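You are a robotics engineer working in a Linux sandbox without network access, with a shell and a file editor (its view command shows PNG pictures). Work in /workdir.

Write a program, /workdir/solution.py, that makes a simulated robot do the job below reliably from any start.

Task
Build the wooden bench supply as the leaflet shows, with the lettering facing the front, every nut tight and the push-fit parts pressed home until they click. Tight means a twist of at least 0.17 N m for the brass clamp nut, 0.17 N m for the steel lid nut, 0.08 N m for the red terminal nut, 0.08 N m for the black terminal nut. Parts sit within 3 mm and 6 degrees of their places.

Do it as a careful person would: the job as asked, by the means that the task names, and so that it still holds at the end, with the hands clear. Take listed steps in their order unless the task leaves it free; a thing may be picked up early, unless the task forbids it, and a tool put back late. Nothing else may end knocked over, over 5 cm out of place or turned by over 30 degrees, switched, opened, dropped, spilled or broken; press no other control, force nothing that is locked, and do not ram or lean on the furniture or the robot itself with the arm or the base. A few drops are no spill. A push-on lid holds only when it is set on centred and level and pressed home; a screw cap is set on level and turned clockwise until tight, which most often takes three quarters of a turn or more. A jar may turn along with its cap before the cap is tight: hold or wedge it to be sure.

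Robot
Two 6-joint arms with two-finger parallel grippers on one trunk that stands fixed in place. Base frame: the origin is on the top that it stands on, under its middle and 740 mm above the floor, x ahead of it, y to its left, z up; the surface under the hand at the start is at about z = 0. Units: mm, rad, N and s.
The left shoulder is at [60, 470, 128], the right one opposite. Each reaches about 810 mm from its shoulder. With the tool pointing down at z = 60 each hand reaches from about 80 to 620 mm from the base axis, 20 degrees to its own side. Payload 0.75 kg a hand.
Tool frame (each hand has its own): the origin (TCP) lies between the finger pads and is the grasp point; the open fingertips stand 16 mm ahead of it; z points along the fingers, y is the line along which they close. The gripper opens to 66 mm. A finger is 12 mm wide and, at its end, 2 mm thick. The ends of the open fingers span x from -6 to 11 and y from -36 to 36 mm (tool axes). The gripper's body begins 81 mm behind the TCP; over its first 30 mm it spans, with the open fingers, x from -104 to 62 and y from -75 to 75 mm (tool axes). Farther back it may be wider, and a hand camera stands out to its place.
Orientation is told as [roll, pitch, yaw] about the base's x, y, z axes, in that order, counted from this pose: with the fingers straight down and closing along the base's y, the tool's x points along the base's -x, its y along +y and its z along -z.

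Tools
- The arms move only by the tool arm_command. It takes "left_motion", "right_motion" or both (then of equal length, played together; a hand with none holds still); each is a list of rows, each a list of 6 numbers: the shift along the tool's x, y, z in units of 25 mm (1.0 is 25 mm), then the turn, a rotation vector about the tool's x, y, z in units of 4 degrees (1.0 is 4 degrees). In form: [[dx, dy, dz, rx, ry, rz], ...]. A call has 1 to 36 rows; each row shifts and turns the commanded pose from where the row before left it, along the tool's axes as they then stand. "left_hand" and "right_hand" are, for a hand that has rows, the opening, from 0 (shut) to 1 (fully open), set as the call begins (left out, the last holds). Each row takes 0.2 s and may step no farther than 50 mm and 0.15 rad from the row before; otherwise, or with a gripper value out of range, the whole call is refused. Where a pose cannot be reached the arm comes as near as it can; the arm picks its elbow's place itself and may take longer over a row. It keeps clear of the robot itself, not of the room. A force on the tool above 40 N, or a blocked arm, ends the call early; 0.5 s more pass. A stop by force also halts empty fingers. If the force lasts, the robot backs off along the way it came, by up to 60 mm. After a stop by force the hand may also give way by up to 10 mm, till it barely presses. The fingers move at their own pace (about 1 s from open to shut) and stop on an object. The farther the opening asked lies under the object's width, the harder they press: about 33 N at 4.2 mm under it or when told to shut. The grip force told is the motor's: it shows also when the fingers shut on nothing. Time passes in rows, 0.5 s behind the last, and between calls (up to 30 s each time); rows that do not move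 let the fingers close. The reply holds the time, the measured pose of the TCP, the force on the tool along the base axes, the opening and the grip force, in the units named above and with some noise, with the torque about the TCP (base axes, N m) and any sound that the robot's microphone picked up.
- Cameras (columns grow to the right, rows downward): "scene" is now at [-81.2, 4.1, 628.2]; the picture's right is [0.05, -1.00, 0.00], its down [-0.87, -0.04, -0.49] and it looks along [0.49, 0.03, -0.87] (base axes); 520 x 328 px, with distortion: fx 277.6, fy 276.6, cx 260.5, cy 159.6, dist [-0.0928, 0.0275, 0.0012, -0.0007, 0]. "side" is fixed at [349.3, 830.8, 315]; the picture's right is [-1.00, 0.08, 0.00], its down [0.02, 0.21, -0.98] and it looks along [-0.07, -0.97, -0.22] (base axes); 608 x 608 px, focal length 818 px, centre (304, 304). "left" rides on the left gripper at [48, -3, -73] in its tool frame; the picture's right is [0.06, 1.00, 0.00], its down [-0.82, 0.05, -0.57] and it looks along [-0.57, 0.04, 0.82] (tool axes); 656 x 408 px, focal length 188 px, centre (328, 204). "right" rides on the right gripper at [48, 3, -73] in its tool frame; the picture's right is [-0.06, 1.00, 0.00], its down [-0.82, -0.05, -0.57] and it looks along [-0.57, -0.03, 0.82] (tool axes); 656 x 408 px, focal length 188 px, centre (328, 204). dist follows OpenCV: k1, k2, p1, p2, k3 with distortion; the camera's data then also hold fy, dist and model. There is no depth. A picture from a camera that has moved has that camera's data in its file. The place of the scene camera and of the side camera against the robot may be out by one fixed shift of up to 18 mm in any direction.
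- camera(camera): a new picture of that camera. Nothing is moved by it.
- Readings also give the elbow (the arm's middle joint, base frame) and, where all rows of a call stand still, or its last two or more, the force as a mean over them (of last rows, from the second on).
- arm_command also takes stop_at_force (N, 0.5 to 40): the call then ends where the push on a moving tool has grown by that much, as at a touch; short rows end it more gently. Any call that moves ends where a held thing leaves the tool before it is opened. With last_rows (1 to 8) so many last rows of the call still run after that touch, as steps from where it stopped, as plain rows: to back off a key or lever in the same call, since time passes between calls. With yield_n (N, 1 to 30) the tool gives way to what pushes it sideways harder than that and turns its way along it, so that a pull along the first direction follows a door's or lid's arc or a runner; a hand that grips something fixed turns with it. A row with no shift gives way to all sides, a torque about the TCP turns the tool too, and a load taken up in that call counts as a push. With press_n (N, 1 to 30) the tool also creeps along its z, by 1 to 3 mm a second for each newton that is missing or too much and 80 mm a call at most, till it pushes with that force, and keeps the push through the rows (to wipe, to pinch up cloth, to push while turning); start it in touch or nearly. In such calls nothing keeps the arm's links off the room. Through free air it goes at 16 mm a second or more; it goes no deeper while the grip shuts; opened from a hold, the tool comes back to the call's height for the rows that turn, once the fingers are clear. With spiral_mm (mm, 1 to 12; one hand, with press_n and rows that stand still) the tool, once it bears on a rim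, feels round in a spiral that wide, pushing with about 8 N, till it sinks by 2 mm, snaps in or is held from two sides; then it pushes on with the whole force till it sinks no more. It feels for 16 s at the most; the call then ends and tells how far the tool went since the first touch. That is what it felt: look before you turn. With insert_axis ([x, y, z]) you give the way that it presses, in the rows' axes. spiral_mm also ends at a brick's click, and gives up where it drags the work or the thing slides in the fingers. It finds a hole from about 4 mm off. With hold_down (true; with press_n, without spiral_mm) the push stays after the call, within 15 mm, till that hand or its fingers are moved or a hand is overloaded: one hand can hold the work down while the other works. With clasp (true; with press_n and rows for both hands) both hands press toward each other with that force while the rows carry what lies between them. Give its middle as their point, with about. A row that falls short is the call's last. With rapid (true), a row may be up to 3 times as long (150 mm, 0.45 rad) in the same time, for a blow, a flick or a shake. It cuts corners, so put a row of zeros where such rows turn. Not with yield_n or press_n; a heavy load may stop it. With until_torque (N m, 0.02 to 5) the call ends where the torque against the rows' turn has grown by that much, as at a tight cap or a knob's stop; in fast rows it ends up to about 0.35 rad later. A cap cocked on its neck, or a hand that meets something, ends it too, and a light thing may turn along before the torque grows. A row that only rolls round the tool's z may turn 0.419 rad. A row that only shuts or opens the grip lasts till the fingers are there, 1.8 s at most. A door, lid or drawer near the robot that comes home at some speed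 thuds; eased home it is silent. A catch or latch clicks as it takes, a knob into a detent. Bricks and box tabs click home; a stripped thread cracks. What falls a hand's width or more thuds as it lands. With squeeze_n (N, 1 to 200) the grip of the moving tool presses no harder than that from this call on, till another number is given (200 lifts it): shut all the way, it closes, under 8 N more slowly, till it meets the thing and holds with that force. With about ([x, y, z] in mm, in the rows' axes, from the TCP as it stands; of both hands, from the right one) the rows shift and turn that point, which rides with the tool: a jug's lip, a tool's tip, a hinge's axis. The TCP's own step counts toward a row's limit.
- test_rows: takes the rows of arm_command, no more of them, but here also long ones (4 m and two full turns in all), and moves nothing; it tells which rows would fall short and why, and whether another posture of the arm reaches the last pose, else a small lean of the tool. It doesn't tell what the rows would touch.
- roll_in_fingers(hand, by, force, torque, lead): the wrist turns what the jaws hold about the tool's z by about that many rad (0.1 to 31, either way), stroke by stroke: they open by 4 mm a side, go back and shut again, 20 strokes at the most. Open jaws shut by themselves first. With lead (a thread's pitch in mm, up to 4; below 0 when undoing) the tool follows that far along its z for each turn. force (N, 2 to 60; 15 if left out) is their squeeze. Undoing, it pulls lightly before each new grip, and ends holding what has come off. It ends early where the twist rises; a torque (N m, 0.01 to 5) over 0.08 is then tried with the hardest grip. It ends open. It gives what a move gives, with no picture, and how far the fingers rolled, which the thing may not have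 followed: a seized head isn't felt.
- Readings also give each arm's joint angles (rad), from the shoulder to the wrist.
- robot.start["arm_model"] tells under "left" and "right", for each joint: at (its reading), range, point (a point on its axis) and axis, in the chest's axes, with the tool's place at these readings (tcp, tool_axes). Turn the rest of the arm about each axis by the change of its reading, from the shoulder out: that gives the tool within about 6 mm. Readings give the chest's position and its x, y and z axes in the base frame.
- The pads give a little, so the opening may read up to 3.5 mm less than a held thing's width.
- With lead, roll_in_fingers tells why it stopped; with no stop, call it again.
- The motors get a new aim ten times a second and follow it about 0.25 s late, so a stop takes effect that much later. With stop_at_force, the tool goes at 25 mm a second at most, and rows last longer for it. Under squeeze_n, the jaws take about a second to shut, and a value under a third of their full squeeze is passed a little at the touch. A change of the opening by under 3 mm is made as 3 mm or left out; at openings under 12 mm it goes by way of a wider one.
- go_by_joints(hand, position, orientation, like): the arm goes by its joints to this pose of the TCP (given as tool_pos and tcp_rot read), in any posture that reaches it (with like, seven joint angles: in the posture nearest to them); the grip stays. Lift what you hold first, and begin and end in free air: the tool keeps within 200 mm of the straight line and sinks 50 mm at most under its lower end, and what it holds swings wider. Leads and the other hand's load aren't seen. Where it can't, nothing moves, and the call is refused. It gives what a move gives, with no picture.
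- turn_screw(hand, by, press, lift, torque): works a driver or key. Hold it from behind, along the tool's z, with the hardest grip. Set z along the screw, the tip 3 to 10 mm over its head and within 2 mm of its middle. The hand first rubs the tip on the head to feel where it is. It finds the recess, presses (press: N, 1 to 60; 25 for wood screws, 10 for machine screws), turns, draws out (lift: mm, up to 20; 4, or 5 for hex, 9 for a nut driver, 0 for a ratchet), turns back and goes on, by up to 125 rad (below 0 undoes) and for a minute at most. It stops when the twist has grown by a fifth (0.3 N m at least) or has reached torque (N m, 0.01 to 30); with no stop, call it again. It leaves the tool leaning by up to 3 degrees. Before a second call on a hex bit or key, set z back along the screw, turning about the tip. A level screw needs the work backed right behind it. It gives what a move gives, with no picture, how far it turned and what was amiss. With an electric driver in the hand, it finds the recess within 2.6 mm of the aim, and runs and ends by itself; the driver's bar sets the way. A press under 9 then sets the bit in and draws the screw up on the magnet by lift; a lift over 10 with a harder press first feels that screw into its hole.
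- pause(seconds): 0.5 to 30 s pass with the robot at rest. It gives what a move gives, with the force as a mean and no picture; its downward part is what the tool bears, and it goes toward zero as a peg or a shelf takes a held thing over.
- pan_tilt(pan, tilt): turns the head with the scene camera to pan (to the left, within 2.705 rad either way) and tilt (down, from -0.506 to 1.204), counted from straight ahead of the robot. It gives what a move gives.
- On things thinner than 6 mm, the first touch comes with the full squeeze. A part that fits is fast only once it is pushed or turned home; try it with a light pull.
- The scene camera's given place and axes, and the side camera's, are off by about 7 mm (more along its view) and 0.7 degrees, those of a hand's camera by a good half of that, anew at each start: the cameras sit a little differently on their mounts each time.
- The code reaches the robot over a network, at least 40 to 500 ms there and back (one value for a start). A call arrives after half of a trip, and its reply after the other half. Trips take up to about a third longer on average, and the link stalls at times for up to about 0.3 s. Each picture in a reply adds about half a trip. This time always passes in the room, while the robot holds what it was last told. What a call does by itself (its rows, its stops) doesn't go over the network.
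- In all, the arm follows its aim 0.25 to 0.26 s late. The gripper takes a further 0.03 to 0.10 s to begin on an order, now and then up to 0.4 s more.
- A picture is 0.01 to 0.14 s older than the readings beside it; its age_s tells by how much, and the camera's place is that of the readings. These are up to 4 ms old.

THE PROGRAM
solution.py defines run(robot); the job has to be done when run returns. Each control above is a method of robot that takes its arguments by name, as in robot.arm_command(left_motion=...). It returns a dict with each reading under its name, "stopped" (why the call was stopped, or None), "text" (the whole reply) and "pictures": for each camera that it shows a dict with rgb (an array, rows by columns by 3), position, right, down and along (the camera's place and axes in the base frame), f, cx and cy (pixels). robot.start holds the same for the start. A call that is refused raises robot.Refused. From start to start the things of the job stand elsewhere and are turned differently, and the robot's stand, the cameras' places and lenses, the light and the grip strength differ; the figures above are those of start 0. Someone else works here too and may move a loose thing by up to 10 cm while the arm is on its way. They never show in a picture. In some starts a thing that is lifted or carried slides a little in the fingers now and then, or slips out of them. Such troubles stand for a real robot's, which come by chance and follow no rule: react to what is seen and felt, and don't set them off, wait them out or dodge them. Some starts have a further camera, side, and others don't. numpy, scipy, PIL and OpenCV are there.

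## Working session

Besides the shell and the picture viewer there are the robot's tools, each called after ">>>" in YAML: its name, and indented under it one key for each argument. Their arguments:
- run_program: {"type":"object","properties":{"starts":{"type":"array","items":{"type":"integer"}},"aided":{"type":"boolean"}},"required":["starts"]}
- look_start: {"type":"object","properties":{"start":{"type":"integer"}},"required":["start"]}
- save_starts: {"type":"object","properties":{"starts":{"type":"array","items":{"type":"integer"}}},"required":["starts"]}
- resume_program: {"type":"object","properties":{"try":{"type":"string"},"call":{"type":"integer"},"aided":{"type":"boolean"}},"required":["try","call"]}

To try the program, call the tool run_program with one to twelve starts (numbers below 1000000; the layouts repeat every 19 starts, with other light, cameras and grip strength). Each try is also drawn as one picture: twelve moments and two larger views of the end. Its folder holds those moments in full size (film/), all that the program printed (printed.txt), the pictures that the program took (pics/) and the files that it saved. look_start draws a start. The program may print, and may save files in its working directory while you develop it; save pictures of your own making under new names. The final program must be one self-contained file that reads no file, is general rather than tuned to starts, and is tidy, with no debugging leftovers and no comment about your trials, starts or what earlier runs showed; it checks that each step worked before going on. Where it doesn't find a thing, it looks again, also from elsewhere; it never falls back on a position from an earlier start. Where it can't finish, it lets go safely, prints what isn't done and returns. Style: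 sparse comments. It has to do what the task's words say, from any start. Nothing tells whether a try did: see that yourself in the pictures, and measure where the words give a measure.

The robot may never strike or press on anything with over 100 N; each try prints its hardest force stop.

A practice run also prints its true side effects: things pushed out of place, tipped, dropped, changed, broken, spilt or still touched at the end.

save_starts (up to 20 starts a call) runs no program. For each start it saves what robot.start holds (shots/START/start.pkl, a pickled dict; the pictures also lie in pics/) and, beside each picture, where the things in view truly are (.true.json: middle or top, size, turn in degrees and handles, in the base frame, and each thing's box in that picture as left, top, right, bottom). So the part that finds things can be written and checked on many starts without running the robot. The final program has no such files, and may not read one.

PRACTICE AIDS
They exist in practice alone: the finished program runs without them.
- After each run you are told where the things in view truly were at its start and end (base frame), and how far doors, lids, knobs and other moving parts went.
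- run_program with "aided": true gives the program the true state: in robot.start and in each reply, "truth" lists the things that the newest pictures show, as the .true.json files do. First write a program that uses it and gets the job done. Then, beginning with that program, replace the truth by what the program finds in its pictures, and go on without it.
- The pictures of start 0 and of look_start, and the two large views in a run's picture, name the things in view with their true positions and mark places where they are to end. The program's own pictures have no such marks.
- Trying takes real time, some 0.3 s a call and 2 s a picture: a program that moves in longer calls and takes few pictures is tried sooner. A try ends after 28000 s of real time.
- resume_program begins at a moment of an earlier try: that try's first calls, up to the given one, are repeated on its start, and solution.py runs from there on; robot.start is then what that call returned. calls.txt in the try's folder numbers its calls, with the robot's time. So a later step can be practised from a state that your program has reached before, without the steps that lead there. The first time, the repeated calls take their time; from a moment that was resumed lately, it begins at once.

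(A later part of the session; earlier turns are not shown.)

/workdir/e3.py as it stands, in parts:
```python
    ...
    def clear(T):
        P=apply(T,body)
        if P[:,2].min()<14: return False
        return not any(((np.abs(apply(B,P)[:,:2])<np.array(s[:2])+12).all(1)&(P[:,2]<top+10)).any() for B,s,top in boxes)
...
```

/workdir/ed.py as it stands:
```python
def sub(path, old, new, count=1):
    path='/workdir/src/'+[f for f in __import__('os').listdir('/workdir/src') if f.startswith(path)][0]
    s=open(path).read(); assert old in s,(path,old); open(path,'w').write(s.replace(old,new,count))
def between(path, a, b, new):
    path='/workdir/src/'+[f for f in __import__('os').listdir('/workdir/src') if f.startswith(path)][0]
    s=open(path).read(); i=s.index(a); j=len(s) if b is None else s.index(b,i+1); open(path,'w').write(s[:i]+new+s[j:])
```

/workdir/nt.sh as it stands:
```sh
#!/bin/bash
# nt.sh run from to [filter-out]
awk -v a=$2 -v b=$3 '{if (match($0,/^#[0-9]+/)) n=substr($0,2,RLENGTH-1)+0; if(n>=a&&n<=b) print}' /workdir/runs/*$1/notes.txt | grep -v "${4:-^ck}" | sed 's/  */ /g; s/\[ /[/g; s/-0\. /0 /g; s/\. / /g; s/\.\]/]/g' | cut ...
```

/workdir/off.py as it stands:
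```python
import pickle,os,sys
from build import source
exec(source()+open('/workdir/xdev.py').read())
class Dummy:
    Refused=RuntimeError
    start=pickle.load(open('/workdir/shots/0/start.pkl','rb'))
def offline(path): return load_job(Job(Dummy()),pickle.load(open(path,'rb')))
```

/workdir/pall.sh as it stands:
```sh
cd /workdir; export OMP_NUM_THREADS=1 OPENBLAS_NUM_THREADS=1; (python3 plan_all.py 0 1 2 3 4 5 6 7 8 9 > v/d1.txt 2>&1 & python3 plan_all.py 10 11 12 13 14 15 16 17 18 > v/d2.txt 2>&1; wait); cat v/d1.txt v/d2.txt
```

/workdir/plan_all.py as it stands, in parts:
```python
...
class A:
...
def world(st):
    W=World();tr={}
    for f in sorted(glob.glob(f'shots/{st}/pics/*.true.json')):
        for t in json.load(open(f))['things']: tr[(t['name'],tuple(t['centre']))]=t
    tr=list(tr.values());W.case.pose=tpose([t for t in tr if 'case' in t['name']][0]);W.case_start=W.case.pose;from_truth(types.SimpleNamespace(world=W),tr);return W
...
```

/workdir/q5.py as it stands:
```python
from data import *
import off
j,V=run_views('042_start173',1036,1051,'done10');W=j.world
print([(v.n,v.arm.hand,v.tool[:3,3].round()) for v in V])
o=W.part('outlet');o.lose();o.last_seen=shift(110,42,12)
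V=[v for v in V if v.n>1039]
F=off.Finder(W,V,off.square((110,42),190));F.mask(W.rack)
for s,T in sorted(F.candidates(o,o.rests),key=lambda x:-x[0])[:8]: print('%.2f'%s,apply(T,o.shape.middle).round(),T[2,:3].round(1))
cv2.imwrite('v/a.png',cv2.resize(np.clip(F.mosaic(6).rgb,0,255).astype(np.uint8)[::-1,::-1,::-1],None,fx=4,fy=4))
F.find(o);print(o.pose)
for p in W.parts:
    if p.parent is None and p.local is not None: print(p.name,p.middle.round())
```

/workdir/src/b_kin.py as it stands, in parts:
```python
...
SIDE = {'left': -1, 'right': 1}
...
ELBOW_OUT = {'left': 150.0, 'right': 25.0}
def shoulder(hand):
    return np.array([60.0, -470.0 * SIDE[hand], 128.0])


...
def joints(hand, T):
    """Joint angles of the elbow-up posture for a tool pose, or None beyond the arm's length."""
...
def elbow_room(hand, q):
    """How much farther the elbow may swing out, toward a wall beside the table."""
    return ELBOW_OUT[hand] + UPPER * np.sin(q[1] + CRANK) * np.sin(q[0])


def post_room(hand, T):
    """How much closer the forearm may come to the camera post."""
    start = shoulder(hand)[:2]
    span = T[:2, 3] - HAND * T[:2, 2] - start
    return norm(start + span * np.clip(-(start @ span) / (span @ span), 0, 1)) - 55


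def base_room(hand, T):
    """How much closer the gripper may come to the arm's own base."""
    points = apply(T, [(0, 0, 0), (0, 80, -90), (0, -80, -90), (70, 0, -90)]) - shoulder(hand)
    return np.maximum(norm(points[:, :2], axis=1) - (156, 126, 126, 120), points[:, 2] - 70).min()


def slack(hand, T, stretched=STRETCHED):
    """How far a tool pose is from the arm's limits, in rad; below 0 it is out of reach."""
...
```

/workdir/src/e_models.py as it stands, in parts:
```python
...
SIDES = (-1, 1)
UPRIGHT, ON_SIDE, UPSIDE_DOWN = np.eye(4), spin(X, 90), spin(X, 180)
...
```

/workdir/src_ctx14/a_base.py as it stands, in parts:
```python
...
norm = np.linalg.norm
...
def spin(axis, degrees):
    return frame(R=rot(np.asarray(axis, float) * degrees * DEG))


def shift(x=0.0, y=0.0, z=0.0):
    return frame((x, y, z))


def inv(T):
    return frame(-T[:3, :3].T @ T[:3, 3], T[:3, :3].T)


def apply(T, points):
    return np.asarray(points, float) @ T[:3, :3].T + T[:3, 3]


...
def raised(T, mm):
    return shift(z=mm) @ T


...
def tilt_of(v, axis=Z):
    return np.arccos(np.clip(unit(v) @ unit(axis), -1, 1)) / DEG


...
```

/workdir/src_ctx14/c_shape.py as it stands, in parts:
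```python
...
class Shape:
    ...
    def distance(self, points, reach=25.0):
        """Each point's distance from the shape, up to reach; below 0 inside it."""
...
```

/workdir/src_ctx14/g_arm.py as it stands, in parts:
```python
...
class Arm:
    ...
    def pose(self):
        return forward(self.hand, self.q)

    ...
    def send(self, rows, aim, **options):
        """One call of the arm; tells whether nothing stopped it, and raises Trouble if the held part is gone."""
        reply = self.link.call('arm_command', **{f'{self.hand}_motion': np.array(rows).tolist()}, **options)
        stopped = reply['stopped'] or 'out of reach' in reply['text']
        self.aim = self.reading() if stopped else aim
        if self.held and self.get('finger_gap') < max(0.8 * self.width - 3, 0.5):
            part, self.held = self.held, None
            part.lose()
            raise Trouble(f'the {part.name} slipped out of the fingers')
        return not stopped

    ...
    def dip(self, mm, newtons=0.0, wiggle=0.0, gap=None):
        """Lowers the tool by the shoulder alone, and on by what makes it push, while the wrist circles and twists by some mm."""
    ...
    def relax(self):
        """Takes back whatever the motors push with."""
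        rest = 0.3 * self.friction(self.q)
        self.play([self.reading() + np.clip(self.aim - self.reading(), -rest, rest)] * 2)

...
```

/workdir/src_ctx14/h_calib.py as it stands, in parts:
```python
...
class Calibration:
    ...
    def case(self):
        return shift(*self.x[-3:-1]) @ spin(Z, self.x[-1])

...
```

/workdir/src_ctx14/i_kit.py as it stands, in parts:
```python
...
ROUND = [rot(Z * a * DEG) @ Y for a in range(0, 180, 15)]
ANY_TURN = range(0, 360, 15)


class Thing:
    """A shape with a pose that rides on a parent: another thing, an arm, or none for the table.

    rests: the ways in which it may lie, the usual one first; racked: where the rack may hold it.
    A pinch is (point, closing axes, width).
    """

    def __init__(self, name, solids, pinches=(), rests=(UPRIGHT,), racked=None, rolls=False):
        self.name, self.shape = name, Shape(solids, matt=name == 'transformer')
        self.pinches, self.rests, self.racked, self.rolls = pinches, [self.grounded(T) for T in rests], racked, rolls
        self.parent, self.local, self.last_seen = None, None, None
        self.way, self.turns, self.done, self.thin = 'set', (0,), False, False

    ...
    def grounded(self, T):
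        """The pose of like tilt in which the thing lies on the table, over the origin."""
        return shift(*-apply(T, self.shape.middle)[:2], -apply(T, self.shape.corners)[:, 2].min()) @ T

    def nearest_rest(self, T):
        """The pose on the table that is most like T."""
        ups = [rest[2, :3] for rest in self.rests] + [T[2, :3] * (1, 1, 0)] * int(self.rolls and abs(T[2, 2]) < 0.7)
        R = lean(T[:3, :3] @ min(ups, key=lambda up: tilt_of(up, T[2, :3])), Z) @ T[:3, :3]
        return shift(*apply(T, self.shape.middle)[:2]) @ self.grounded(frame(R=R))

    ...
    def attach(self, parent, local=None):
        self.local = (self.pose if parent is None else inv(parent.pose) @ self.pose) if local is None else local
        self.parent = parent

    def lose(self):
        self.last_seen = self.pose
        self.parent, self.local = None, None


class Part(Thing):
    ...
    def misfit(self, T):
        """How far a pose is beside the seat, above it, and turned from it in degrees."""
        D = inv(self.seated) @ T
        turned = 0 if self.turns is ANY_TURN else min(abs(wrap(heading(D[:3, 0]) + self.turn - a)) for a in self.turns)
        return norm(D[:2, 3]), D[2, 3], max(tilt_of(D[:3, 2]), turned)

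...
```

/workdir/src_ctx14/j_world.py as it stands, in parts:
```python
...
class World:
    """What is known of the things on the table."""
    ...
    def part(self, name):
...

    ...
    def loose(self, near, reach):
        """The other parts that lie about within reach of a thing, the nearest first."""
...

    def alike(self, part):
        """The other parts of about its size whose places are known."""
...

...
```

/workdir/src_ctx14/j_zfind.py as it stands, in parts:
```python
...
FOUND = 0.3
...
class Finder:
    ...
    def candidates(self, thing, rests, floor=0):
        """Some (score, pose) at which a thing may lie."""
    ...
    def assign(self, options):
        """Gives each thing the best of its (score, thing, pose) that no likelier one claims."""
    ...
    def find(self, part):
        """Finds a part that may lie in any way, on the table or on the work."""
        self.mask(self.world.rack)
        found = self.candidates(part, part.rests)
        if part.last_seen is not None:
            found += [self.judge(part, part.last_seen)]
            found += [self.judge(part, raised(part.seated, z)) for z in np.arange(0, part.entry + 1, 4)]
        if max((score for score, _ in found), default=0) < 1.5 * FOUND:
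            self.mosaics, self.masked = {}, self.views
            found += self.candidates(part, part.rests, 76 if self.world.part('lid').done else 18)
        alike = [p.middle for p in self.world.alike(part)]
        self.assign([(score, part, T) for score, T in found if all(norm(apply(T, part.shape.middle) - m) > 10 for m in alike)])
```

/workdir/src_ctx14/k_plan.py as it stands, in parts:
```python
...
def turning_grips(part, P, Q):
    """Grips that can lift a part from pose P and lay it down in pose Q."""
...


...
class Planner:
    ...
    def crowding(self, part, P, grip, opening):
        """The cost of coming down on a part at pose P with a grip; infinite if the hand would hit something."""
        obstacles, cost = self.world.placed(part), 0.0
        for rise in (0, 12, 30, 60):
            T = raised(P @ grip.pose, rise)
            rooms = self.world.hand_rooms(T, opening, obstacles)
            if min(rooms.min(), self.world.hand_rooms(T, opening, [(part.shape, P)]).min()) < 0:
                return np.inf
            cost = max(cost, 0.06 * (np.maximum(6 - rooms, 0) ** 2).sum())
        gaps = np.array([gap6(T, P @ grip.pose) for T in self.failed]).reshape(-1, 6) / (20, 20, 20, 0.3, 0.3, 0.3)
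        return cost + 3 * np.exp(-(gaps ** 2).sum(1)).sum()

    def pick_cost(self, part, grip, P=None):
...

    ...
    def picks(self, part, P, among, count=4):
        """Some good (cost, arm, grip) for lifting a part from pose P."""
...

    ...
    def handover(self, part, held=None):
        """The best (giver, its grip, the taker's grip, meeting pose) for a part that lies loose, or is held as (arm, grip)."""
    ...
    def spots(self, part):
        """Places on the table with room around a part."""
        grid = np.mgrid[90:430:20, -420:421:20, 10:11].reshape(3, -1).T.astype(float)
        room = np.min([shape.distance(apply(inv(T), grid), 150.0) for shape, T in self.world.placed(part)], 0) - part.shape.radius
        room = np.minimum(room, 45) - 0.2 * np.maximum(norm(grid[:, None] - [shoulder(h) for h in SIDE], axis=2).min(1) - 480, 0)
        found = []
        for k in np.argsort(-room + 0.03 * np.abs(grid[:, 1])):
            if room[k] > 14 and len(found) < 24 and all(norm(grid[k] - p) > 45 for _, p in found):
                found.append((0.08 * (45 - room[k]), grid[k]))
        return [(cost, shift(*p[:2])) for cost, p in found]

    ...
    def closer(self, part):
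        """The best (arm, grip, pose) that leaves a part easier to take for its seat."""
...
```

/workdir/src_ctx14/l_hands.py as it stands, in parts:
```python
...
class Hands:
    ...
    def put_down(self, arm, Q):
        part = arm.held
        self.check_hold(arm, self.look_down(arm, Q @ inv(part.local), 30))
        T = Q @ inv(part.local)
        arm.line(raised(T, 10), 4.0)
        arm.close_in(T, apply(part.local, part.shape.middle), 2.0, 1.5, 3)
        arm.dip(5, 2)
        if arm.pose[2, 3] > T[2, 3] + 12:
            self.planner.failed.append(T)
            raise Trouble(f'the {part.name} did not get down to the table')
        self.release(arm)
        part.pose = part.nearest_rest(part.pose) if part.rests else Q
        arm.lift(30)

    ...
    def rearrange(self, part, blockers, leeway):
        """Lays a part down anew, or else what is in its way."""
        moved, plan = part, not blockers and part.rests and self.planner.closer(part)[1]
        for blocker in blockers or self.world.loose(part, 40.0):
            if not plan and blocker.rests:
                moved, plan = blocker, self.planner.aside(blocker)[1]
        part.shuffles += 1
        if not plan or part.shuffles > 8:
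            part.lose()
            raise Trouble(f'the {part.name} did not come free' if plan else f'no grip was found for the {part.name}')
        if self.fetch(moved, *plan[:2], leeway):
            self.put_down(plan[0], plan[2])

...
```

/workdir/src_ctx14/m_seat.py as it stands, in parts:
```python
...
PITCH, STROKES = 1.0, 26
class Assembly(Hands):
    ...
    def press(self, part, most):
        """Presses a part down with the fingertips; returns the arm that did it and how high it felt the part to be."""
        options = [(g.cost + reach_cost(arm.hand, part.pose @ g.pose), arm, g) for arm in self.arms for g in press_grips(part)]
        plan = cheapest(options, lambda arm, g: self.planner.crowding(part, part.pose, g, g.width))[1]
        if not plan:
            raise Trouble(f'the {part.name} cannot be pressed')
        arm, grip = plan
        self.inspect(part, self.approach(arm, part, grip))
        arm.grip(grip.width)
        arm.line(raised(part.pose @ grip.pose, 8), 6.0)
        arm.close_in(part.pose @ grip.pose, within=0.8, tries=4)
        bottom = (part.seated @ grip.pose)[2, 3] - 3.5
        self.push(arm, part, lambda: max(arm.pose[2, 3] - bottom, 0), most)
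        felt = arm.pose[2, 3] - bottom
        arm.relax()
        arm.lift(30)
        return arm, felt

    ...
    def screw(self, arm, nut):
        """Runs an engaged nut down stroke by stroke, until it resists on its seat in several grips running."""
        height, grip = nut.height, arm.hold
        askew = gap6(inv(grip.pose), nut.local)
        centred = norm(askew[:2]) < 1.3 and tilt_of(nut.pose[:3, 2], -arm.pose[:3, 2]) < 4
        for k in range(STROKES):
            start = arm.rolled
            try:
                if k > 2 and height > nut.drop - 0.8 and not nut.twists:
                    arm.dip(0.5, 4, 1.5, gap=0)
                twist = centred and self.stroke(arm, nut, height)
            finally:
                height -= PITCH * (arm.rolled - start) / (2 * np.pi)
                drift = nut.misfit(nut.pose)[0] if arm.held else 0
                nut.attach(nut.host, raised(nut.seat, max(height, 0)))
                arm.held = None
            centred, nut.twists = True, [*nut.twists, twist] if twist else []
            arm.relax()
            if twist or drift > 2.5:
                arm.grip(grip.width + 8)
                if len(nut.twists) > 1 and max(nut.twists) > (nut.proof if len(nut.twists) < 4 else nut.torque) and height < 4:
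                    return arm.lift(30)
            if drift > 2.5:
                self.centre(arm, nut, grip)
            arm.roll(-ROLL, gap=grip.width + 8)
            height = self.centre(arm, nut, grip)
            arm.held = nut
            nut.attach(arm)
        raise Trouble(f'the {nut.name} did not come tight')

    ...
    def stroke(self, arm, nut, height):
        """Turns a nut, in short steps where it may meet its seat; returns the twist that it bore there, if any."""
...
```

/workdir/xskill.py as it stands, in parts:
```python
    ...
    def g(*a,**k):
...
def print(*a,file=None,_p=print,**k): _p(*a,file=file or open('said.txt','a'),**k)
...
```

```bash
cd /workdir; cat > p2.py <<'E'
from ed import *
sub('b_','(156, 126, 126, 120)','(156, 126, 126, 134)')
# more ways to lie
sub('i_','''    rests: the ways in which it may lie, the usual one first; racked: where the rack may hold it.
''','''    rests: the ways in which it is laid down, the usual one first; falls: other ways in which it may come to lie;
    racked: where the rack may hold it.
''')
sub('i_','''        self.parent, self.local, self.last_seen = None, None, None
''','''        self.falls = [self.grounded(T) for T in FACES
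                      if self.shape.radius < 30 and all(tilt_of(T[2, :3], rest[2, :3]) > 45 for rest in rests)
                      and not (rolls and abs(T[2, 2]) < 0.7)]
        self.parent, self.local, self.last_seen, self.phantoms = None, None, None, []
''')
sub('i_','ANY_TURN = range(0, 360, 15)\n','ANY_TURN = range(0, 360, 15)\nFACES = [UPSIDE_DOWN, *(spin(axis, 86 * k) for axis in (X, Y) for k in SIDES)]\n')
sub('i_',"ups = [rest[2, :3] for rest in self.rests] +","ups = [rest[2, :3] for rest in self.rests + self.falls] +")
between('j_z','        if max((score for score, _ in found)',None,'''        if max((score for score, _ in found), default=0) < 1.5 * FOUND:
            found += [(0.9 * score, T) for score, T in self.candidates(part, part.falls)]
            self.mosaics, self.masked = {}, self.views
            found += self.candidates(part, part.rests, 76 if self.world.part('lid').done else 18)
        self.assign([(score * self.credit(part, T), part, T) for score, T in found])

    def credit(self, part, T):
        """How far a find may be trusted: not where another loose part lies, and less where such a find proved wrong."""
        middle = apply(T, part.shape.middle)
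        if any(norm(middle - p.middle) < 10 for p in self.world.alike(part)) or any(
                p.shape.distance(apply(inv(p.pose), [middle]))[0] < 1 for p in self.world.parts
                if p is not part and p.local is not None and p.parent is None):
            return 0.0
        return 0.5 ** sum(norm(middle - apply(P, part.shape.middle)) < 10 and tilt_of(P[2, :3], T[2, :3]) < 30 for P in part.phantoms)
''')
sub('l_','''            part.lose()
            return False
        if self.planner.pick_cost''','''            part.phantoms.append(part.pose)
            part.lose()
            return False
        if self.planner.pick_cost''')
sub('l_','''        if not plan or part.shuffles > 8:
            part.lose()
''','''        if not plan or part.shuffles > 8:
            part.phantoms.append(part.pose)
            part.lose()
            self.planner.failed.clear()
''')
sub('l_','if arm.pose[2, 3] > T[2, 3] + 12:','if arm.pose[2, 3] > T[2, 3] + 8:')
sub('k_','''        return cost + 3 * np.exp(-(gaps ** 2).sum(1)).sum()
''','''        tried = np.exp(-(gaps ** 2).sum(1)).sum()
        return np.inf if tried > 1.3 else cost + 6 * tried + 0.15 * max(tilt_of(T[:3, 2], -Z) - 42, 0)
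''')
sub('k_','''        room = np.minimum(room, 45) - 0.2 * np.maximum(norm(grid[:, None] - [shoulder(h) for h in SIDE], axis=2).min(1) - 480, 0)
''','''        far = norm(grid[:, None] - [shoulder(hand) for hand in SIDE], axis=2).min(1)
        room = np.min([room, np.full(len(grid), 45), far - 215, norm(grid, axis=1) - 115], 0) - 0.2 * np.maximum(far - 480, 0)
''')
E
python3 p2.py; sed -n 1,200p src/c_shape.py | grep -n "def distance" -A16; cat > q7.py <<'E'
from plan_all import *
for p in World().parts: print(p.name,round(p.shape.radius),len(p.rests),len(p.falls))
for st in (0,4,8):
    W=world(st);P=Planner(W,[A(h) for h in SIDE])
    for p in W.parts[:5]: p.attach(p.host,p.seat);p.done=True
    p=W.part('capacitor');p.pose=shift(*p.middle[:2])@p.grounded(UPSIDE_DOWN)
    print(st,p.pose[:3,3],'handover',P.handover(p),'closer',P.closer(p))
    rest=p.rests[0];G=turning_grips(p,p.pose,rest);print(len(G),len(P.picks(p,p.pose,G)),[(g.point,tilt_of((p.pose@g.pose)[:3,2],-Z).round()) for c,a,g in P.picks(p,p.pose,G)][:4])
E
python3 q7.py
```

```text
96:    def distance(self, points, reach=25.0):
97-        """Each point's distance from the shape, up to reach; below 0 inside it."""
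98-        out = np.full(len(points), reach)
99-        close = np.flatnonzero(norm(points - self.middle, axis=1) < self.radius + reach)
100-        near = norm(points[close] - self.middles[:, None], axis=2) < self.radii[:, None] + reach
101-        for k in np.flatnonzero(near.any(1)):
102-            i, a, b = close[near[k]], self.first[k], self.last[k]
103-            out[i] = np.minimum(out[i], (points[i] @ self.normal[a:b].T - self.offset[a:b]).max(1))
104-        return out
105-
106-    @functools.lru_cache(None)
107-    def skin(self, spacing):
108-        """Points along the shape's edges."""
109-        points = np.vstack([np.linspace(a, b, int(norm(b - a) / spacing) + 2) for a, b in self.wire])
110-        return points[np.unique(np.rint(points / spacing * 1.5), axis=0, return_index=True)[1]]
transformer 31 2 0
disc 22 3 0
brass nut 14 3 0
board 57 1 0
heat sink 25 2 3
capacitor 20 1 1
back panel 76 0 0
front panel 76 0 0
lid 115 1 0
lid nut 13 3 0
lid nut 13 3 0
outlet 17 3 3
voltmeter 31 4 0
switch 16 3 3
red nut 12 3 0
black nut 12 3 0
knob 14 3 0
0 [403. 278.  30.] handover None closer (np.float64(1.9822574282528849), (<plan_all.A object at 0x7fa3aed50830>, <dev.Grip object at 0x7fa3aedb1630>, array([[  0.9,  -0.5,  -0. ,  90. ],
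       [ -0.5,  -0.9,  -0. , 220. ],
       [  0. ,   0. ,  -1. ,  30. ],
       [  0. ,   0. ,   0. ,   1. ]])))
60 0 []
4 [180. 191.  30.] handover (<plan_all.A object at 0x7fa3c95a6c40>, <dev.Grip object at 0x7fa3aedc6b30>, <dev.Grip object at 0x7fa3aedb0e50>, array([[ -1. ,   0.1,   0.2, 240. ],
       [  0.1,  -0.3,   0.9,   0. ],
       [  0.2,   0.9,   0.3, 215. ],
       [  0. ,   0. ,   0. ,   1. ]])) closer (np.float64(1.8047138637324514), (<plan_all.A object at 0x7fa3c95a6c40>, <dev.Grip object at 0x7fa3aee26890>, array([[  1. ,   0. ,   0. , 130. ],
       [  0. ,   0. ,  -1. , -87.5],
       [  0. ,   1. ,   0. ,  11.1],
       [  0. ,   0. ,   0. ,   1. ]])))
60 8 [(array([ 0.,  0., 23.]), np.float64(45.0)), (array([ 0.,  0., 23.]), np.float64(44.0)), (array([0., 0., 6.]), np.float64(45.0)), (array([ 0.,  0., 23.]), np.float64(38.0))]
8 [551. 118.  30.] handover None closer (np.float64(5.08594905606852), (<plan_all.A object at 0x7fa3aef32fd0>, <dev.Grip object at 0x7fa3aec4db00>, array([[  0.9,   0.5,   0. , 370. ],
       [  0.5,  -0.9,  -0. , 380. ],
       [  0. ,   0. ,  -1. ,  30. ],
       [  0. ,   0. ,   0. ,   1. ]])))
60 0 []
```

```bash
cd /workdir; python3 q5.py | tail -10; time ./pall.sh
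```

```text
[[  0.    0.8  -0.6 118.3]
 [ -0.1   0.6   0.8  71. ]
 [  1.    0.    0.1  13.3]
 [  0.    0.    0.    1. ]]
outlet [119.  69.  13.]
voltmeter [ 140. -151.   12.]
switch [  86. -254.    8.]
red nut [220. -86.   9.]
black nut [ 294. -302.    8.]
knob [ 529. -109.    8.]bash: ./pall.sh: Permission denied

real	0m0.001s
user	0m0.001s
sys	0m0.000s
```

```bash
cd /workdir; python3 tq6.py 042 110 | tail -70; grep -n "TROUBLE" runs/042_*/sum.txt | grep -v "start173\|start176" | cut -c10-120
```

```text
173 bra |h0.8 20L 31 31 36 |h0.7 18 28 32
173 lid |h-0.3 17 20 30 32 |h-0.4 30L 31 36
173 lid |h-0.3 32~1L |h-0.8 7G 21 29 35
173 red |h1.1 19L 22 20 29 |h0.7 23L 20 6G
173 bla |h-0.3 24L 18 |h-0.1 20 22~1
174 bra |h1.2 20~1L 31 39 |h0.1 19~1 36
174 lid |h0.6 11 19 20 25 25 29 37 |h0.4 15G 32~1
174 lid |h2.1 26GL 29 28 31 36 |h1.6 35L
174 red |h1.0 15 17 24 21 23 43 |h0.0 15 40
174 bla |h2.1 7 13 |h0.8 6 8 |h0.4 19L 16 18 20 24 31 |h-0.3 31L
175 bra |h0.2 22L 27 31 33 |h0.1 4~1G 30
175 lid |h0.8 30~2L 28 18~1 |h0.7 28L 31 31~1
175 lid |h2.2 9 7 |h0.8 33~1L |h-0.2 20L 25 27 26
175 red |h0.4 23L 23 22 27 23 21 |h-0.2 39L
175 bla |h0.1 24L 19 -10 |h-0.1 10 7G 30
176 bra |h1.9 29L 21 |h0.7 22L 4~1 |h1.1 48L |h0.8 29L 26 22
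176 lid |h1.1 38~1L |h0.6 24
176 lid |h1.4 21L 22 23 26 24 12 |h0.8 18L 2 15 27 30 32
176 red |h0.9 39L |h0.4 34L
176 bla |h0.6 13 19 23 22 20 15 |h0.0 30L
177 bra |h2.9 14 9 |h1.9 27L 28 34 |h1.1 20L 14 12 29
177 lid |h1.7 21L 22 27 29 33 |h1.4 19 37
177 lid |h1.6 24 24 28 23 |h1.2 31L
177 red |h0.7 22 22 29 |h0.3 -4~1G |h0.3 28L |h0.5 8G
177 bla |h2.1 7 5 7 8 |h1.2 9 7 |h0.6 19L 27 |h-0.3 33
179 bra |h0.6 44~1L |h0.0 31L 27 22
179 lid |h2.1 11 9 |h1.5 34L |h1.6 2 |h1.6 28L 13~2G |h1.5 20L 19 8 -6 26 35
179 lid |h1.7 6 13 9 |h0.9 26L 21 18 18 0 |h0.3 29L 29 35~1
179 red |h1.4 34L |h0.8 32L
179 bla |h2.2 11 10 |h1.3 22L 24 24 21 17 |h0.6 30L
181 bra |h0.6 28GL 30 32 34 |h-0.4 18 31 38
181 lid |h1.1 29L 25 21 |h0.7 23 27 22 |h0.9 18 18~5GL |h1.2 32L 26~1 |h0.9 T! 23~5L 32
181 lid 2L 4 2~1G |h1.7 T! |h1.3 T! |h1.8 18L |h1.7 24L |h1.6 T! 18L |h1.5 20~1 25~1 |h1.7 24L 21 27 |h1.8 22L 27 31~1
181 red |h0.8 18L 19 23 26 27 |h0.3 20L 13
181 bla |h0.7 18GL 15 20 23 21 25 34 |h0.1 24L 18G
183 bra |h1.3 26L 31 35 |h0.4 27 34
183 lid |h2.3 36L |h3.0 21~1G |h2.1 30L 27 19~1 |h2.1 11~1 |h1.9 22L 13~1 15~1G T! 29 37 |h0.9 24L 8~1
183 lid |h2.2 12 9 23~1L 29 32 |h1.8 34L
183 red |h0.6 32~1L |h-0.0 23L 20 5G
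183 bla |h0.7 32~2L |h-0.0 23L 10G
185 bra |h1.5 20L 4G 19 28 39 |h1.1 18L 15G 15 32 37
185 lid |h2.9 -9L 29 24 32 |h2.1 30L 31
185 lid |h2.4 22~1L 24 25 31 34 |h1.8 11 15 26 27 33~1
185 red |h1.9 13 10 |h0.8 25 18 |h0.6 22 27
185 bla |h1.9 11 10 |h0.8 12 8 22L 16 |h0.1 21L 24 19 19 14
186 bra |h2.2 14 18 24 27 30 22 |h1.5 12G 19 29
186 lid |h2.0 25L 33 |h1.5 12~1G 23~6GL |h1.5 33L |h1.6 21L 3G 17 23 33
186 lid |h2.2 23 26 21 30 |h1.3 22 28 33
186 red |h2.2 8 4 |h0.9 18L 31 |h0.1 35L
186 bla |h1.2 34L |h0.6 29L
187 bra |h2.4 13 13 13 12 24L 26 33 |h1.5 22 32 36
187 lid |h1.0 17 21 28 28 31 32 |h1.1 21L 32 36
187 lid |h2.1 12 5 23 26 31 |h1.7 27L 30
187 red |h0.6 19~1L 30 |h0.2 29L
187 bla |h0.4 24L |h-0.1 22~1 22 |h-0.2 23L 32
188 bra |h1.9 20L 11G 15G 40~1L |h1.1 35L
188 lid |h0.1 20~2GL 22 24 29 30 33 |h-0.2 20~1 34~2GL
188 lid |h2.4 8 4 9 10 7 |h2.3 4 8 |h1.3 9 8 |h0.5 28GL 30 |h0.4 7 3 7 30
188 red |h0.8 27~1L |h-0.1 10 |h0.7 27L |h0.8 -1 22
188 bla |h1.7 5 8 |h0.4 18 22 20G 20 17 11 |h-0.0 37L
start177/sum.txt:3:#238 brass nut TROUBLE the brass nut slipped out of the fingers
start181/sum.txt:10:#887 lid nut TROUBLE the lid nut slipped out of the fingers
start181/sum.txt:12:#1026 lid nut TROUBLE the lid nut slipped out of the fingers
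start181/sum.txt:13:#1060 lid nut TROUBLE the lid nut slipped out of the fingers
start181/sum.txt:14:#1132 lid nut TROUBLE the lid nut slipped out of the fingers
start183/sum.txt:10:#993 lid nut TROUBLE the lid nut slipped out of the fingers
start185/sum.txt:5:#462 heat sink TROUBLE the heat sink has slid in the fingers
start188/sum.txt:5:#433 heat sink TROUBLE no grip was found for the heat sink
start188/sum.txt:7:#538 capacitor TROUBLE no grip was found for the capacitor
start188/sum.txt:11:#792 lid TROUBLE the lid slipped out of the fingers
```

```bash
cd /workdir; (bash pall.sh > v/pall.txt 2>&1 &) ; ./nt.sh 042_start181 985 1135 | cut -c1-140 | head -150
```

```text
#989 roll -2.29 lag 0.006 tw 0.09 [0.7 -1.3 1.3] [-2 -3 8] 20.0 
#990 roll -1.80 lag 0.009 tw 0.11 [-0.7 -0.9 1.3] [-5 -4 9] 20.0 
#991 roll -1.31 lag 0.007 tw 0.11 [-1.5 -0.3 1.2] [-2 -3 14] 20.0 
#992 roll -0.82 lag 0.011 tw 0.11 [-1.7 0.8 1 ] [-4 -3 13] 20.0 
#993 roll -0.33 lag 0.014 tw 0.10 [-1.6 1.9 0.6] [-5 -4 11] 20.0 
#994 roll 0.16 lag 0.005 tw 0.06 [-1 2.7 0.5] [-7 -7 10] 20.0 
#995 roll 0.65 lag 0.011 tw 0.24 [-0.4 2.9 0.4] [-3 -1 12] 20.0 
#996 dip 0.0 4 [-0.5 2.8 0.3] [-1 -1 12] 
#997 roll 0.73 lag 0.012 tw 0.22 [-0.4 2.8 0.3] [-5 -3 8] 20.0 
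#998 roll 0.81 lag 0.016 tw 0.30 [-0.2 2.8 0.2] [-5 -4 8] 20.0 
#999 roll 0.88 lag 0.019 tw 0.34 [-0.1 2.9 0 ] [-5 -5 8] 20.4 
#1002 track lid 0.44 n466 [-0.1 -0.1 -0.1 -0.4 -0.3 0.1]
#1002 nut at -0.2 [[78.0, 93.0], [78.0, 93.0]]
#1007 track lid 0.46 n706 [0.4 0.1 0.2 0.5 0.2 -0.1]
#1007 nut at 1.4 [[78.0, 93.0], [78.0, 93.0]]
#1011 dip 0.0 4 [0.1 0.1 1.3] [-5 -4 5] 
#1012 roll -2.70 lag 0.008 tw 0.22 [-0.1 0 1 ] [-4 -4 4] 20.7 
#1013 roll -2.61 lag 0.001 tw 0.04 [-0.4 -0.1 0.8] [-4 -5 4] 20.7 
#1014 roll -2.53 lag 0.005 tw 0.02 [-0.9 -0.9 0.6] [-4 -4 4] 20.0 
#1015 roll -2.04 lag 0.007 tw 0.12 [-6.7 -1.8 0.2] [1 -1 3] 17.4 
#1018 track lid 0.59 n542 [0.1 -0.4 0.2 -0.1 -0.1 -0.1]
#1018 nut at 1.2 [[78.0, 93.0], [78.0, 93.0]]
#1024 track lid 0.48 n729 [-0.1 0.4 -0.4 0.1 0.1 0.1]
#1024 nut at 1.7 [[78.0, 93.0], [78.0, 93.0]]
 ! case moved [-2 0 -1] by call 1026
#1026 TROUBLE the lid nut slipped out of the fingers
#1034 track lid 0.45 n1055 [-2.8 -0.9 0.2 -0.6 -0.1 -1.7]
#1034 inspect 0.45 [0.7 -1 -0.2 -0.9 -2.2 0 ] true -0 1 0 yaw - tilt 0
#1043 lower done
#1045 roll 0.71 lag 0.012 tw 0.14 [1.7 -5.4 0.2] [-4 -5 6] 19.6 
#1048 track lid 0.42 n493 [-0.5 0.6 0.1 0.1 0.1 0.1]
#1048 nut at -0.2 [[78.0, 93.0], [78.0, 93.0]]
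#1054 track lid 0.46 n696 [0.5 0.2 -0.2 0.5 0 -0.1]
#1054 nut at 1.3 [[78.0, 93.0], [78.0, 93.0]]
 ! case moved [-3 -1 -1] by call 1060
#1060 TROUBLE the lid nut slipped out of the fingers
#1068 track lid 0.44 n1080 [-2.9 -1.7 0 -0.7 0.1 -1.7]
#1068 inspect 0.42 [0.5 -1.1 -0.1 -1.3 -1.3 0 ] true 1 0 0 yaw - tilt 0
#1074 lower done
#1076 roll 0.73 lag 0.013 tw 0.07 [1.2 -4.8 -0.4] [-4 -4 7] 20.0 
#1079 track lid 0.43 n491 [-0.7 0.4 0.3 0.1 0.1 0.2]
#1079 nut at -0.4 [[78.0, 93.0], [78.0, 93.0]]
#1084 track lid 0.45 n706 [0.5 0.3 -0.5 0.6 -0.1 -0.1]
#1084 nut at 1.6 [[78.0, 93.0], [78.0, 93.0]]
#1090 roll -2.31 lag 0.017 tw 0.16 [0.1 5.5 1 ] [-2 -2 6] 19.2 
#1093 track lid 0.61 n615 [0.2 -0.2 0.5 -0.1 0 -0.1]
#1093 nut at 1.3 [[78.0, 93.0], [78.0, 93.0]]
#1100 track lid 0.44 n715 [0.1 0.1 -0.5 0.1 0.1 0.1]
#1100 nut at 1.8 [[78.0, 93.0], [78.0, 93.0]]
#1106 roll -2.29 lag 0.007 tw 0.18 [-0.2 6.5 0.7] [4 3 6] 17.4 
#1109 track lid 0.62 n605 [-0.4 -0.2 0.6 -0.2 -0.1 -0.2]
#1109 nut at 1.4 [[78.0, 93.0], [78.0, 93.0]]
#1115 track lid 0.44 n724 [-0.1 0.2 -0.5 0.2 0 0 ]
#1115 nut at 1.7 [[78.0, 93.0], [78.0, 93.0]]
#1117 roll -2.30 lag 0.008 tw 0.24 [-0.4 4.7 1.3] [0 -3 6] 19.2 
#1120 track lid 0.62 n610 [0.1 -0.4 0.2 -0.1 0.1 -0.1]
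#1120 nut at 1.6 [[78.0, 93.0], [78.0, 93.0]]
#1126 track lid 0.43 n722 [0.1 0.2 0 0 -0.1 0.1]
#1126 nut at 1.6 [[78.0, 93.0], [78.0, 93.0]]
 ! case moved [-2 0 -2] by call 1132
#1132 TROUBLE the lid nut slipped out of the fingers
```

```bash
cd /workdir; cat > p3.py <<'E'
from ed import *
between('m_','''            start = arm.rolled
''','''            arm.relax()
            if twist or drift''','''            start, twist = arm.rolled, 0.0
            try:
                if k > 2 and height > nut.drop - 0.8 and not nut.twists:
                    arm.dip(0.5, 4, 1.5, gap=0)
                twist = centred and self.stroke(arm, nut, height)
            except Trouble:
                if arm.held or arm.rolled < start + 0.2:
                    raise
            finally:
                turned, drift = arm.rolled - start, nut.misfit(nut.pose)[0] if arm.held else np.inf
                height -= PITCH * turned / (2 * np.pi)
                nut.attach(nut.host, raised(nut.seat, max(height, 0)))
                arm.held = None
            resisted = twist or drift > 3.5 and 0.2 < turned < 1.2
            centred, nut.twists = True, [*nut.twists, twist] if resisted else []
''')
sub('m_','''                if len(nut.twists) > 1 and max(nut.twists) > (nut.proof if len(nut.twists) < 4 else nut.torque) and height < 4:''',
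'''                if len(nut.twists) > 1 and max(nut.twists) > (nut.proof if len(nut.twists) < 4 else nut.torque) and height < 4:''')
E
python3 p3.py; grep -n "def screw" -A36 src/m_seat.py; sleep 200; cat v/pall.txt
```

```text
192:    def screw(self, arm, nut):
193-        """Runs an engaged nut down stroke by stroke, until it resists on its seat in several grips running."""
194-        height, grip = nut.height, arm.hold
195-        askew = gap6(inv(grip.pose), nut.local)
196-        centred = norm(askew[:2]) < 1.3 and tilt_of(nut.pose[:3, 2], -arm.pose[:3, 2]) < 4
197-        for k in range(STROKES):
198-            start, twist = arm.rolled, 0.0
199-            try:
200-                if k > 2 and height > nut.drop - 0.8 and not nut.twists:
201-                    arm.dip(0.5, 4, 1.5, gap=0)
202-                twist = centred and self.stroke(arm, nut, height)
203-            except Trouble:
204-                if arm.held or arm.rolled < start + 0.2:
205-                    raise
206-            finally:
207-                turned, drift = arm.rolled - start, nut.misfit(nut.pose)[0] if arm.held else np.inf
208-                height -= PITCH * turned / (2 * np.pi)
209-                nut.attach(nut.host, raised(nut.seat, max(height, 0)))
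210-                arm.held = None
211-            resisted = twist or drift > 3.5 and 0.2 < turned < 1.2
212-            centred, nut.twists = True, [*nut.twists, twist] if resisted else []
213-            arm.relax()
214-            if twist or drift > 2.5:
215-                arm.grip(grip.width + 8)
216-                if len(nut.twists) > 1 and max(nut.twists) > (nut.proof if len(nut.twists) < 4 else nut.torque) and height < 4:
217-                    return arm.lift(30)
218-            if drift > 2.5:
219-                self.centre(arm, nut, grip)
220-            arm.roll(-ROLL, gap=grip.width + 8)
221-            height = self.centre(arm, nut, grip)
222-            arm.held = nut
223-            nut.attach(arm)
224-        raise Trouble(f'the {nut.name} did not come tight')
225-
226-    def centre(self, arm, nut, grip):
227-        """Brings the open fingers squarely around a nut on its stud; returns the nut's height."""
228-        height, T = self.nut_height(arm, nut), nut.pose @ grip.pose
0 strain 0 tran:l2 disc:l1 bras:l1 boar:l2 heat:Hl0 capa:Hl0 back:l1 fron:l0 lid:r0 lid :l0 lid :r0 outl:Sr5Ur3l2 volt:r2 swit:Ur3r2 knob:FAIL 16s
1 strain 0 tran:l0 disc:l8 bras:l2 boar:l1 heat:Hl0 capa:Hl0 back:l0 fron:l0 lid:r1 lid :l0 lid :l0 outl:Sr3Ur3r2 volt:Ul3l2 swit:Ul4l2 knob:r0 80s
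2 strain 30 -> 0 [-28. -21.   0.] tran:r0 disc:l4 bras:Ul0r0 boar:l2 heat:Hl0 capa:Hl0 back:l4 fron:l2 lid:r0 lid :r0 lid :Ur2r0 outl:Ur5r2 volt:r2 swit:Sr2Ur3r2 knob:r1 20s
3 strain 35 -> 0 [-21. -21.  -8.] tran:l0 disc:l1 bras:l0 boar:l1 heat:Hl0 capa:Hl0 back:l1 fron:l0 lid:r2 lid :l0 lid :Ur3r0 outl:Ur6l2 volt:Ur3l2 swit:Sr1Ur2l2 knob:r0 19s
4 strain 23 -> 0 [-14. -21.   0.] tran:r0 disc:l4 bras:Ul0r0 boar:r1 heat:Hl0 capa:Hl0 back:l6 fron:l2 lid:r0 lid :Ul3r0 lid :r0 outl:Ur4r2 volt:r5 swit:Sr6Ur3r2 knob:r0 16s
5 strain 0 tran:l2 disc:l1 bras:l1 boar:l1 heat:Hl0 capa:Hr0 back:l2 fron:l0 lid:r0 lid :l0 lid :r0 outl:Ur7r2 volt:Ur6r2 swit:Sl3Ul3r2 knob:l1 23s
6 strain 35 -> 0 [-28. -28.   0.] tran:r0 disc:l5 bras:r0 boar:l3 heat:Hl0 capa:Hl0 back:l6 fron:l2 lid:r0 lid :r1 lid :Ur4r0 outl:Sr3Ur3r2 volt:r2 swit:Ur3r2 knob:r0 15s
7 strain 6 tran:r0 disc:l3 bras:r0 boar:l1 heat:Hl0 capa:Hl0 back:l4 fron:l1 lid:r0 lid :Ul1r0 lid :r0 outl:FAIL volt:r2 swit:Sr2Ur3r2 knob:r2 14s
8 strain 0 tran:r0 disc:l1 bras:r0 boar:l1 heat:Hl0 capa:Hl0 back:l1 fron:l2 lid:r1 lid :r0 lid :r0 outl:Sr8Ur3r2 volt:r5 swit:Ur4r2 knob:r1 13s
9 strain 0 tran:r0 disc:l2 bras:r0 boar:l1 heat:Hl0 capa:Hl0 back:l2 fron:l1 lid:r0 lid :r0 lid :r0 outl:Ur4r2 volt:r2 swit:Ur3r2 knob:r0 22s
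10 strain 8 tran:r1 disc:l3 bras:Ul1r0 boar:Ul4l0 heat:Hl0 capa:Hl0 back:l4 fron:l0 lid:r1 lid :Ul3r0 lid :r0 outl:Ur3r2 volt:r3 swit:Sr3Ur3r2 knob:r0 16s
11 strain 0 tran:l1 disc:l2 bras:r1 boar:l2 heat:Hl0 capa:Hr0 back:l1 fron:l2 lid:r1 lid :l0 lid :r0 outl:Sr5Ur3r2 volt:r3 swit:Sr2Ur3r2 knob:r0 28s
12 strain 37 -> 0 [-21. -21.  -8.] tran:l0 disc:l1 bras:l0 boar:l1 heat:Hl0 capa:Hl0 back:l2 fron:l0 lid:r2 lid :l1 lid :Ur3r0 outl:Ur4l2 volt:Ur4l2 swit:Ur3l2 knob:r0 17s
13 strain 0 tran:l0 disc:l8 bras:l0 boar:l1 heat:Hl0 capa:Hl0 back:l1 fron:l0 lid:r0 lid :l0 lid :r0 outl:Sr4Ur3l2 volt:r2 swit:Ul3l2 knob:r0 69s
14 strain 18 -> 0 [-28.   7.   0.] tran:r0 disc:l2 bras:Ul2r0 boar:l1 heat:Hr0 capa:Hl0 back:l2 fron:l0 lid:r1 lid :Ur1l0 lid :r0 outl:Ur10l3 volt:r2 swit:Sr4Ur3r2 knob:r2 18s
15 strain 9 -> 0 [  0. -14.   0.] tran:l0 disc:l1 bras:l0 boar:l1 heat:Hl0 capa:Hl0 back:l1 fron:l0 lid:r2 lid :l0 lid :r0 outl:Sl4Ul3l2 volt:r4 swit:Ur2l2 knob:r0 16s
16 strain 0 tran:l0 disc:l1 bras:l0 boar:l1 heat:Hr0 capa:Hl0 back:l2 fron:l0 lid:r0 lid :Ul1l0 lid :Ur4r0 outl:Ul7l2 volt:r2 swit:Sr3Ur3r2 knob:r0 19s
17 strain 22 -> 0 [-14. -21.   0.] tran:l0 disc:l1 bras:l0 boar:l1 heat:Sl5Hr0 capa:Hl0 back:l1 fron:l0 lid:r1 lid :l0 lid :Ur4r0 outl:Ul4l2 volt:r3 swit:Ur3r2 knob:r0 17s
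18 strain 36 -> 0 [-28.  -7.  -8.] tran:l0 disc:l2 bras:l0 boar:l1 heat:Hl0 capa:Hl0 back:l2 fron:l0 lid:r2 lid :l0 lid :Ul4r0 outl:Ur3l2 volt:Ur2l2 swit:Ul4r2 knob:r0 30s
```

```bash
cd /workdir; cat > q8.py <<'E'
from plan_all import *
for st,name in((0,'knob'),(7,'outlet')):
    W=world(st);ELBOW_OUT['right']=25 if W.case.pose[1,3]>10 else 75 if W.case.pose[1,3]>-40 else 125;P=Planner(W,[A(h) for h in SIDE])
    p=W.part(name)
    for q in W.parts[:W.parts.index(p)]: q.attach(q.host,q.seat);q.done=True
    print(st,p.middle,ELBOW_OUT,[ (q.name,q.middle.round()) for q in W.loose(p,40.)])
    G=turning_grips(p,p.pose,p.grounded(p.nearest_rest(p.pose)));rows=[]
    for h in SIDE:
        for g in G:
            T=p.pose@g.pose;q=joints(h,T)
            if q is not None: rows.append((min(slack(h,T),slack(h,raised(T,25))),h,tilt_of(T[:3,2],-Z),base_room(h,T),elbow_room(h,q),post_room(h,T),q,P.pick_cost(p,g)))
    for r in sorted(rows,key=lambda r:-r[0])[:8]: print('  %.2f %s lean %.0f base %.0f elbow %.0f post %.0f'%r[:6],r[6].round(2).tolist(),r[7])
E
python3 q8.py; grep -h "knob\|outlet" runs/04*_start{152,114,159,121,178,171}/sum.txt runs/03*_start{114,121,83}/sum.txt 2>/dev/null
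```

```text
0 [ 150.  -363.     8.5] {'left': 150.0, 'right': 75} []
  -0.03 right lean 42 base -7 elbow 158 post 303 [0.85, 0.17, 2.36, 0.02, 1.34, 0.01] 0.05441054222954654
  -0.03 right lean 42 base -7 elbow 166 post 266 [0.98, 0.17, 2.36, -0.07, 1.34, -0.06] 0.054410542229545264
  -0.04 right lean 42 base -7 elbow 146 post 340 [0.71, 0.17, 2.37, 0.11, 1.33, 0.09] 0.05441054222954567
  -0.04 right lean 42 base -8 elbow 170 post 233 [1.11, 0.16, 2.39, -0.16, 1.32, -0.13] 0.05441054222954567
  -0.04 right lean 35 base -8 elbow 136 post 305 [0.85, 0.07, 2.42, 0.02, 1.26, 0.02] 0.057504866895171314
  -0.04 right lean 35 base -8 elbow 142 post 273 [0.97, 0.07, 2.43, -0.07, 1.25, -0.07] 0.057504866895171314
  -0.04 right lean 35 base -8 elbow 128 post 337 [0.73, 0.07, 2.43, 0.1, 1.25, 0.1] 0.057504866895171314
  -0.04 right lean 42 base -8 elbow 132 post 371 [0.58, 0.15, 2.4, 0.2, 1.31, 0.16] 0.05441054222954654
7 [ 115.  -353.     7.6] {'left': 150.0, 'right': 125} []
  -0.07 right lean 42 base -13 elbow 193 post 331 [0.75, 0.14, 2.43, 0.23, 1.29, 0.18] inf
  -0.07 right lean 35 base -14 elbow 174 post 326 [0.77, 0.03, 2.49, 0.21, 1.21, 0.22] 0.49892008551464856
  -0.07 right lean 28 base -15 elbow 153 post 321 [0.81, -0.07, 2.55, 0.2, 1.13, 0.26] 0.47957209011370666
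  -0.08 right lean 42 base -15 elbow 190 post 330 [0.75, 0.12, 2.44, 0.23, 1.29, -2.96] 2.0726252008607697
  -0.08 right lean 35 base -17 elbow 171 post 325 [0.78, 0.02, 2.5, 0.22, 1.21, -2.92] 1.4692635216173755
  -0.09 right lean 28 base -18 elbow 150 post 320 [0.81, -0.09, 2.56, 0.2, 1.13, -2.88] inf
  -0.09 right lean 21 base -18 elbow 130 post 317 [0.85, -0.18, 2.61, 0.17, 1.05, 0.32] 0.4336406179519862
  -0.09 right lean 21 base -19 elbow 126 post 317 [0.86, -0.19, 2.62, 0.18, 1.06, -2.82] inf
#1086 outlet snap true 1 -1 1 yaw 0 tilt 0 148s fetch3 put_down2
#1478 knob snap true 0 -2 1 yaw - tilt 0 63s
#1013 outlet TROUBLE the right arm was stopped on its way
#1073 outlet snap true 1 -1 1 yaw 0 tilt 0 126s fetch3 put_down1
#1607 knob snap true 1 -1 1 yaw - tilt 0 77s
#888 outlet snap true -1 -0 1 yaw 0 tilt 0 139s fetch3 put_down2
#1278 knob snap true -2 -1 1 yaw - tilt 0 59s
#948 outlet TROUBLE the right arm was stopped on its way
#955 outlet TROUBLE the right arm was stopped on its way
#962 outlet TROUBLE the right arm was stopped on its way
#969 outlet TROUBLE the right arm was stopped on its way
#976 outlet TROUBLE the right arm was stopped on its way
#1094 outlet TROUBLE the outlet did not go home
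#1135 outlet snap true 1 -0 1 yaw 0 tilt 0 405s fetch9 find1 put_down1 probe2 press2
#1554 knob snap true 2 1 1 yaw - tilt 0 85s
```

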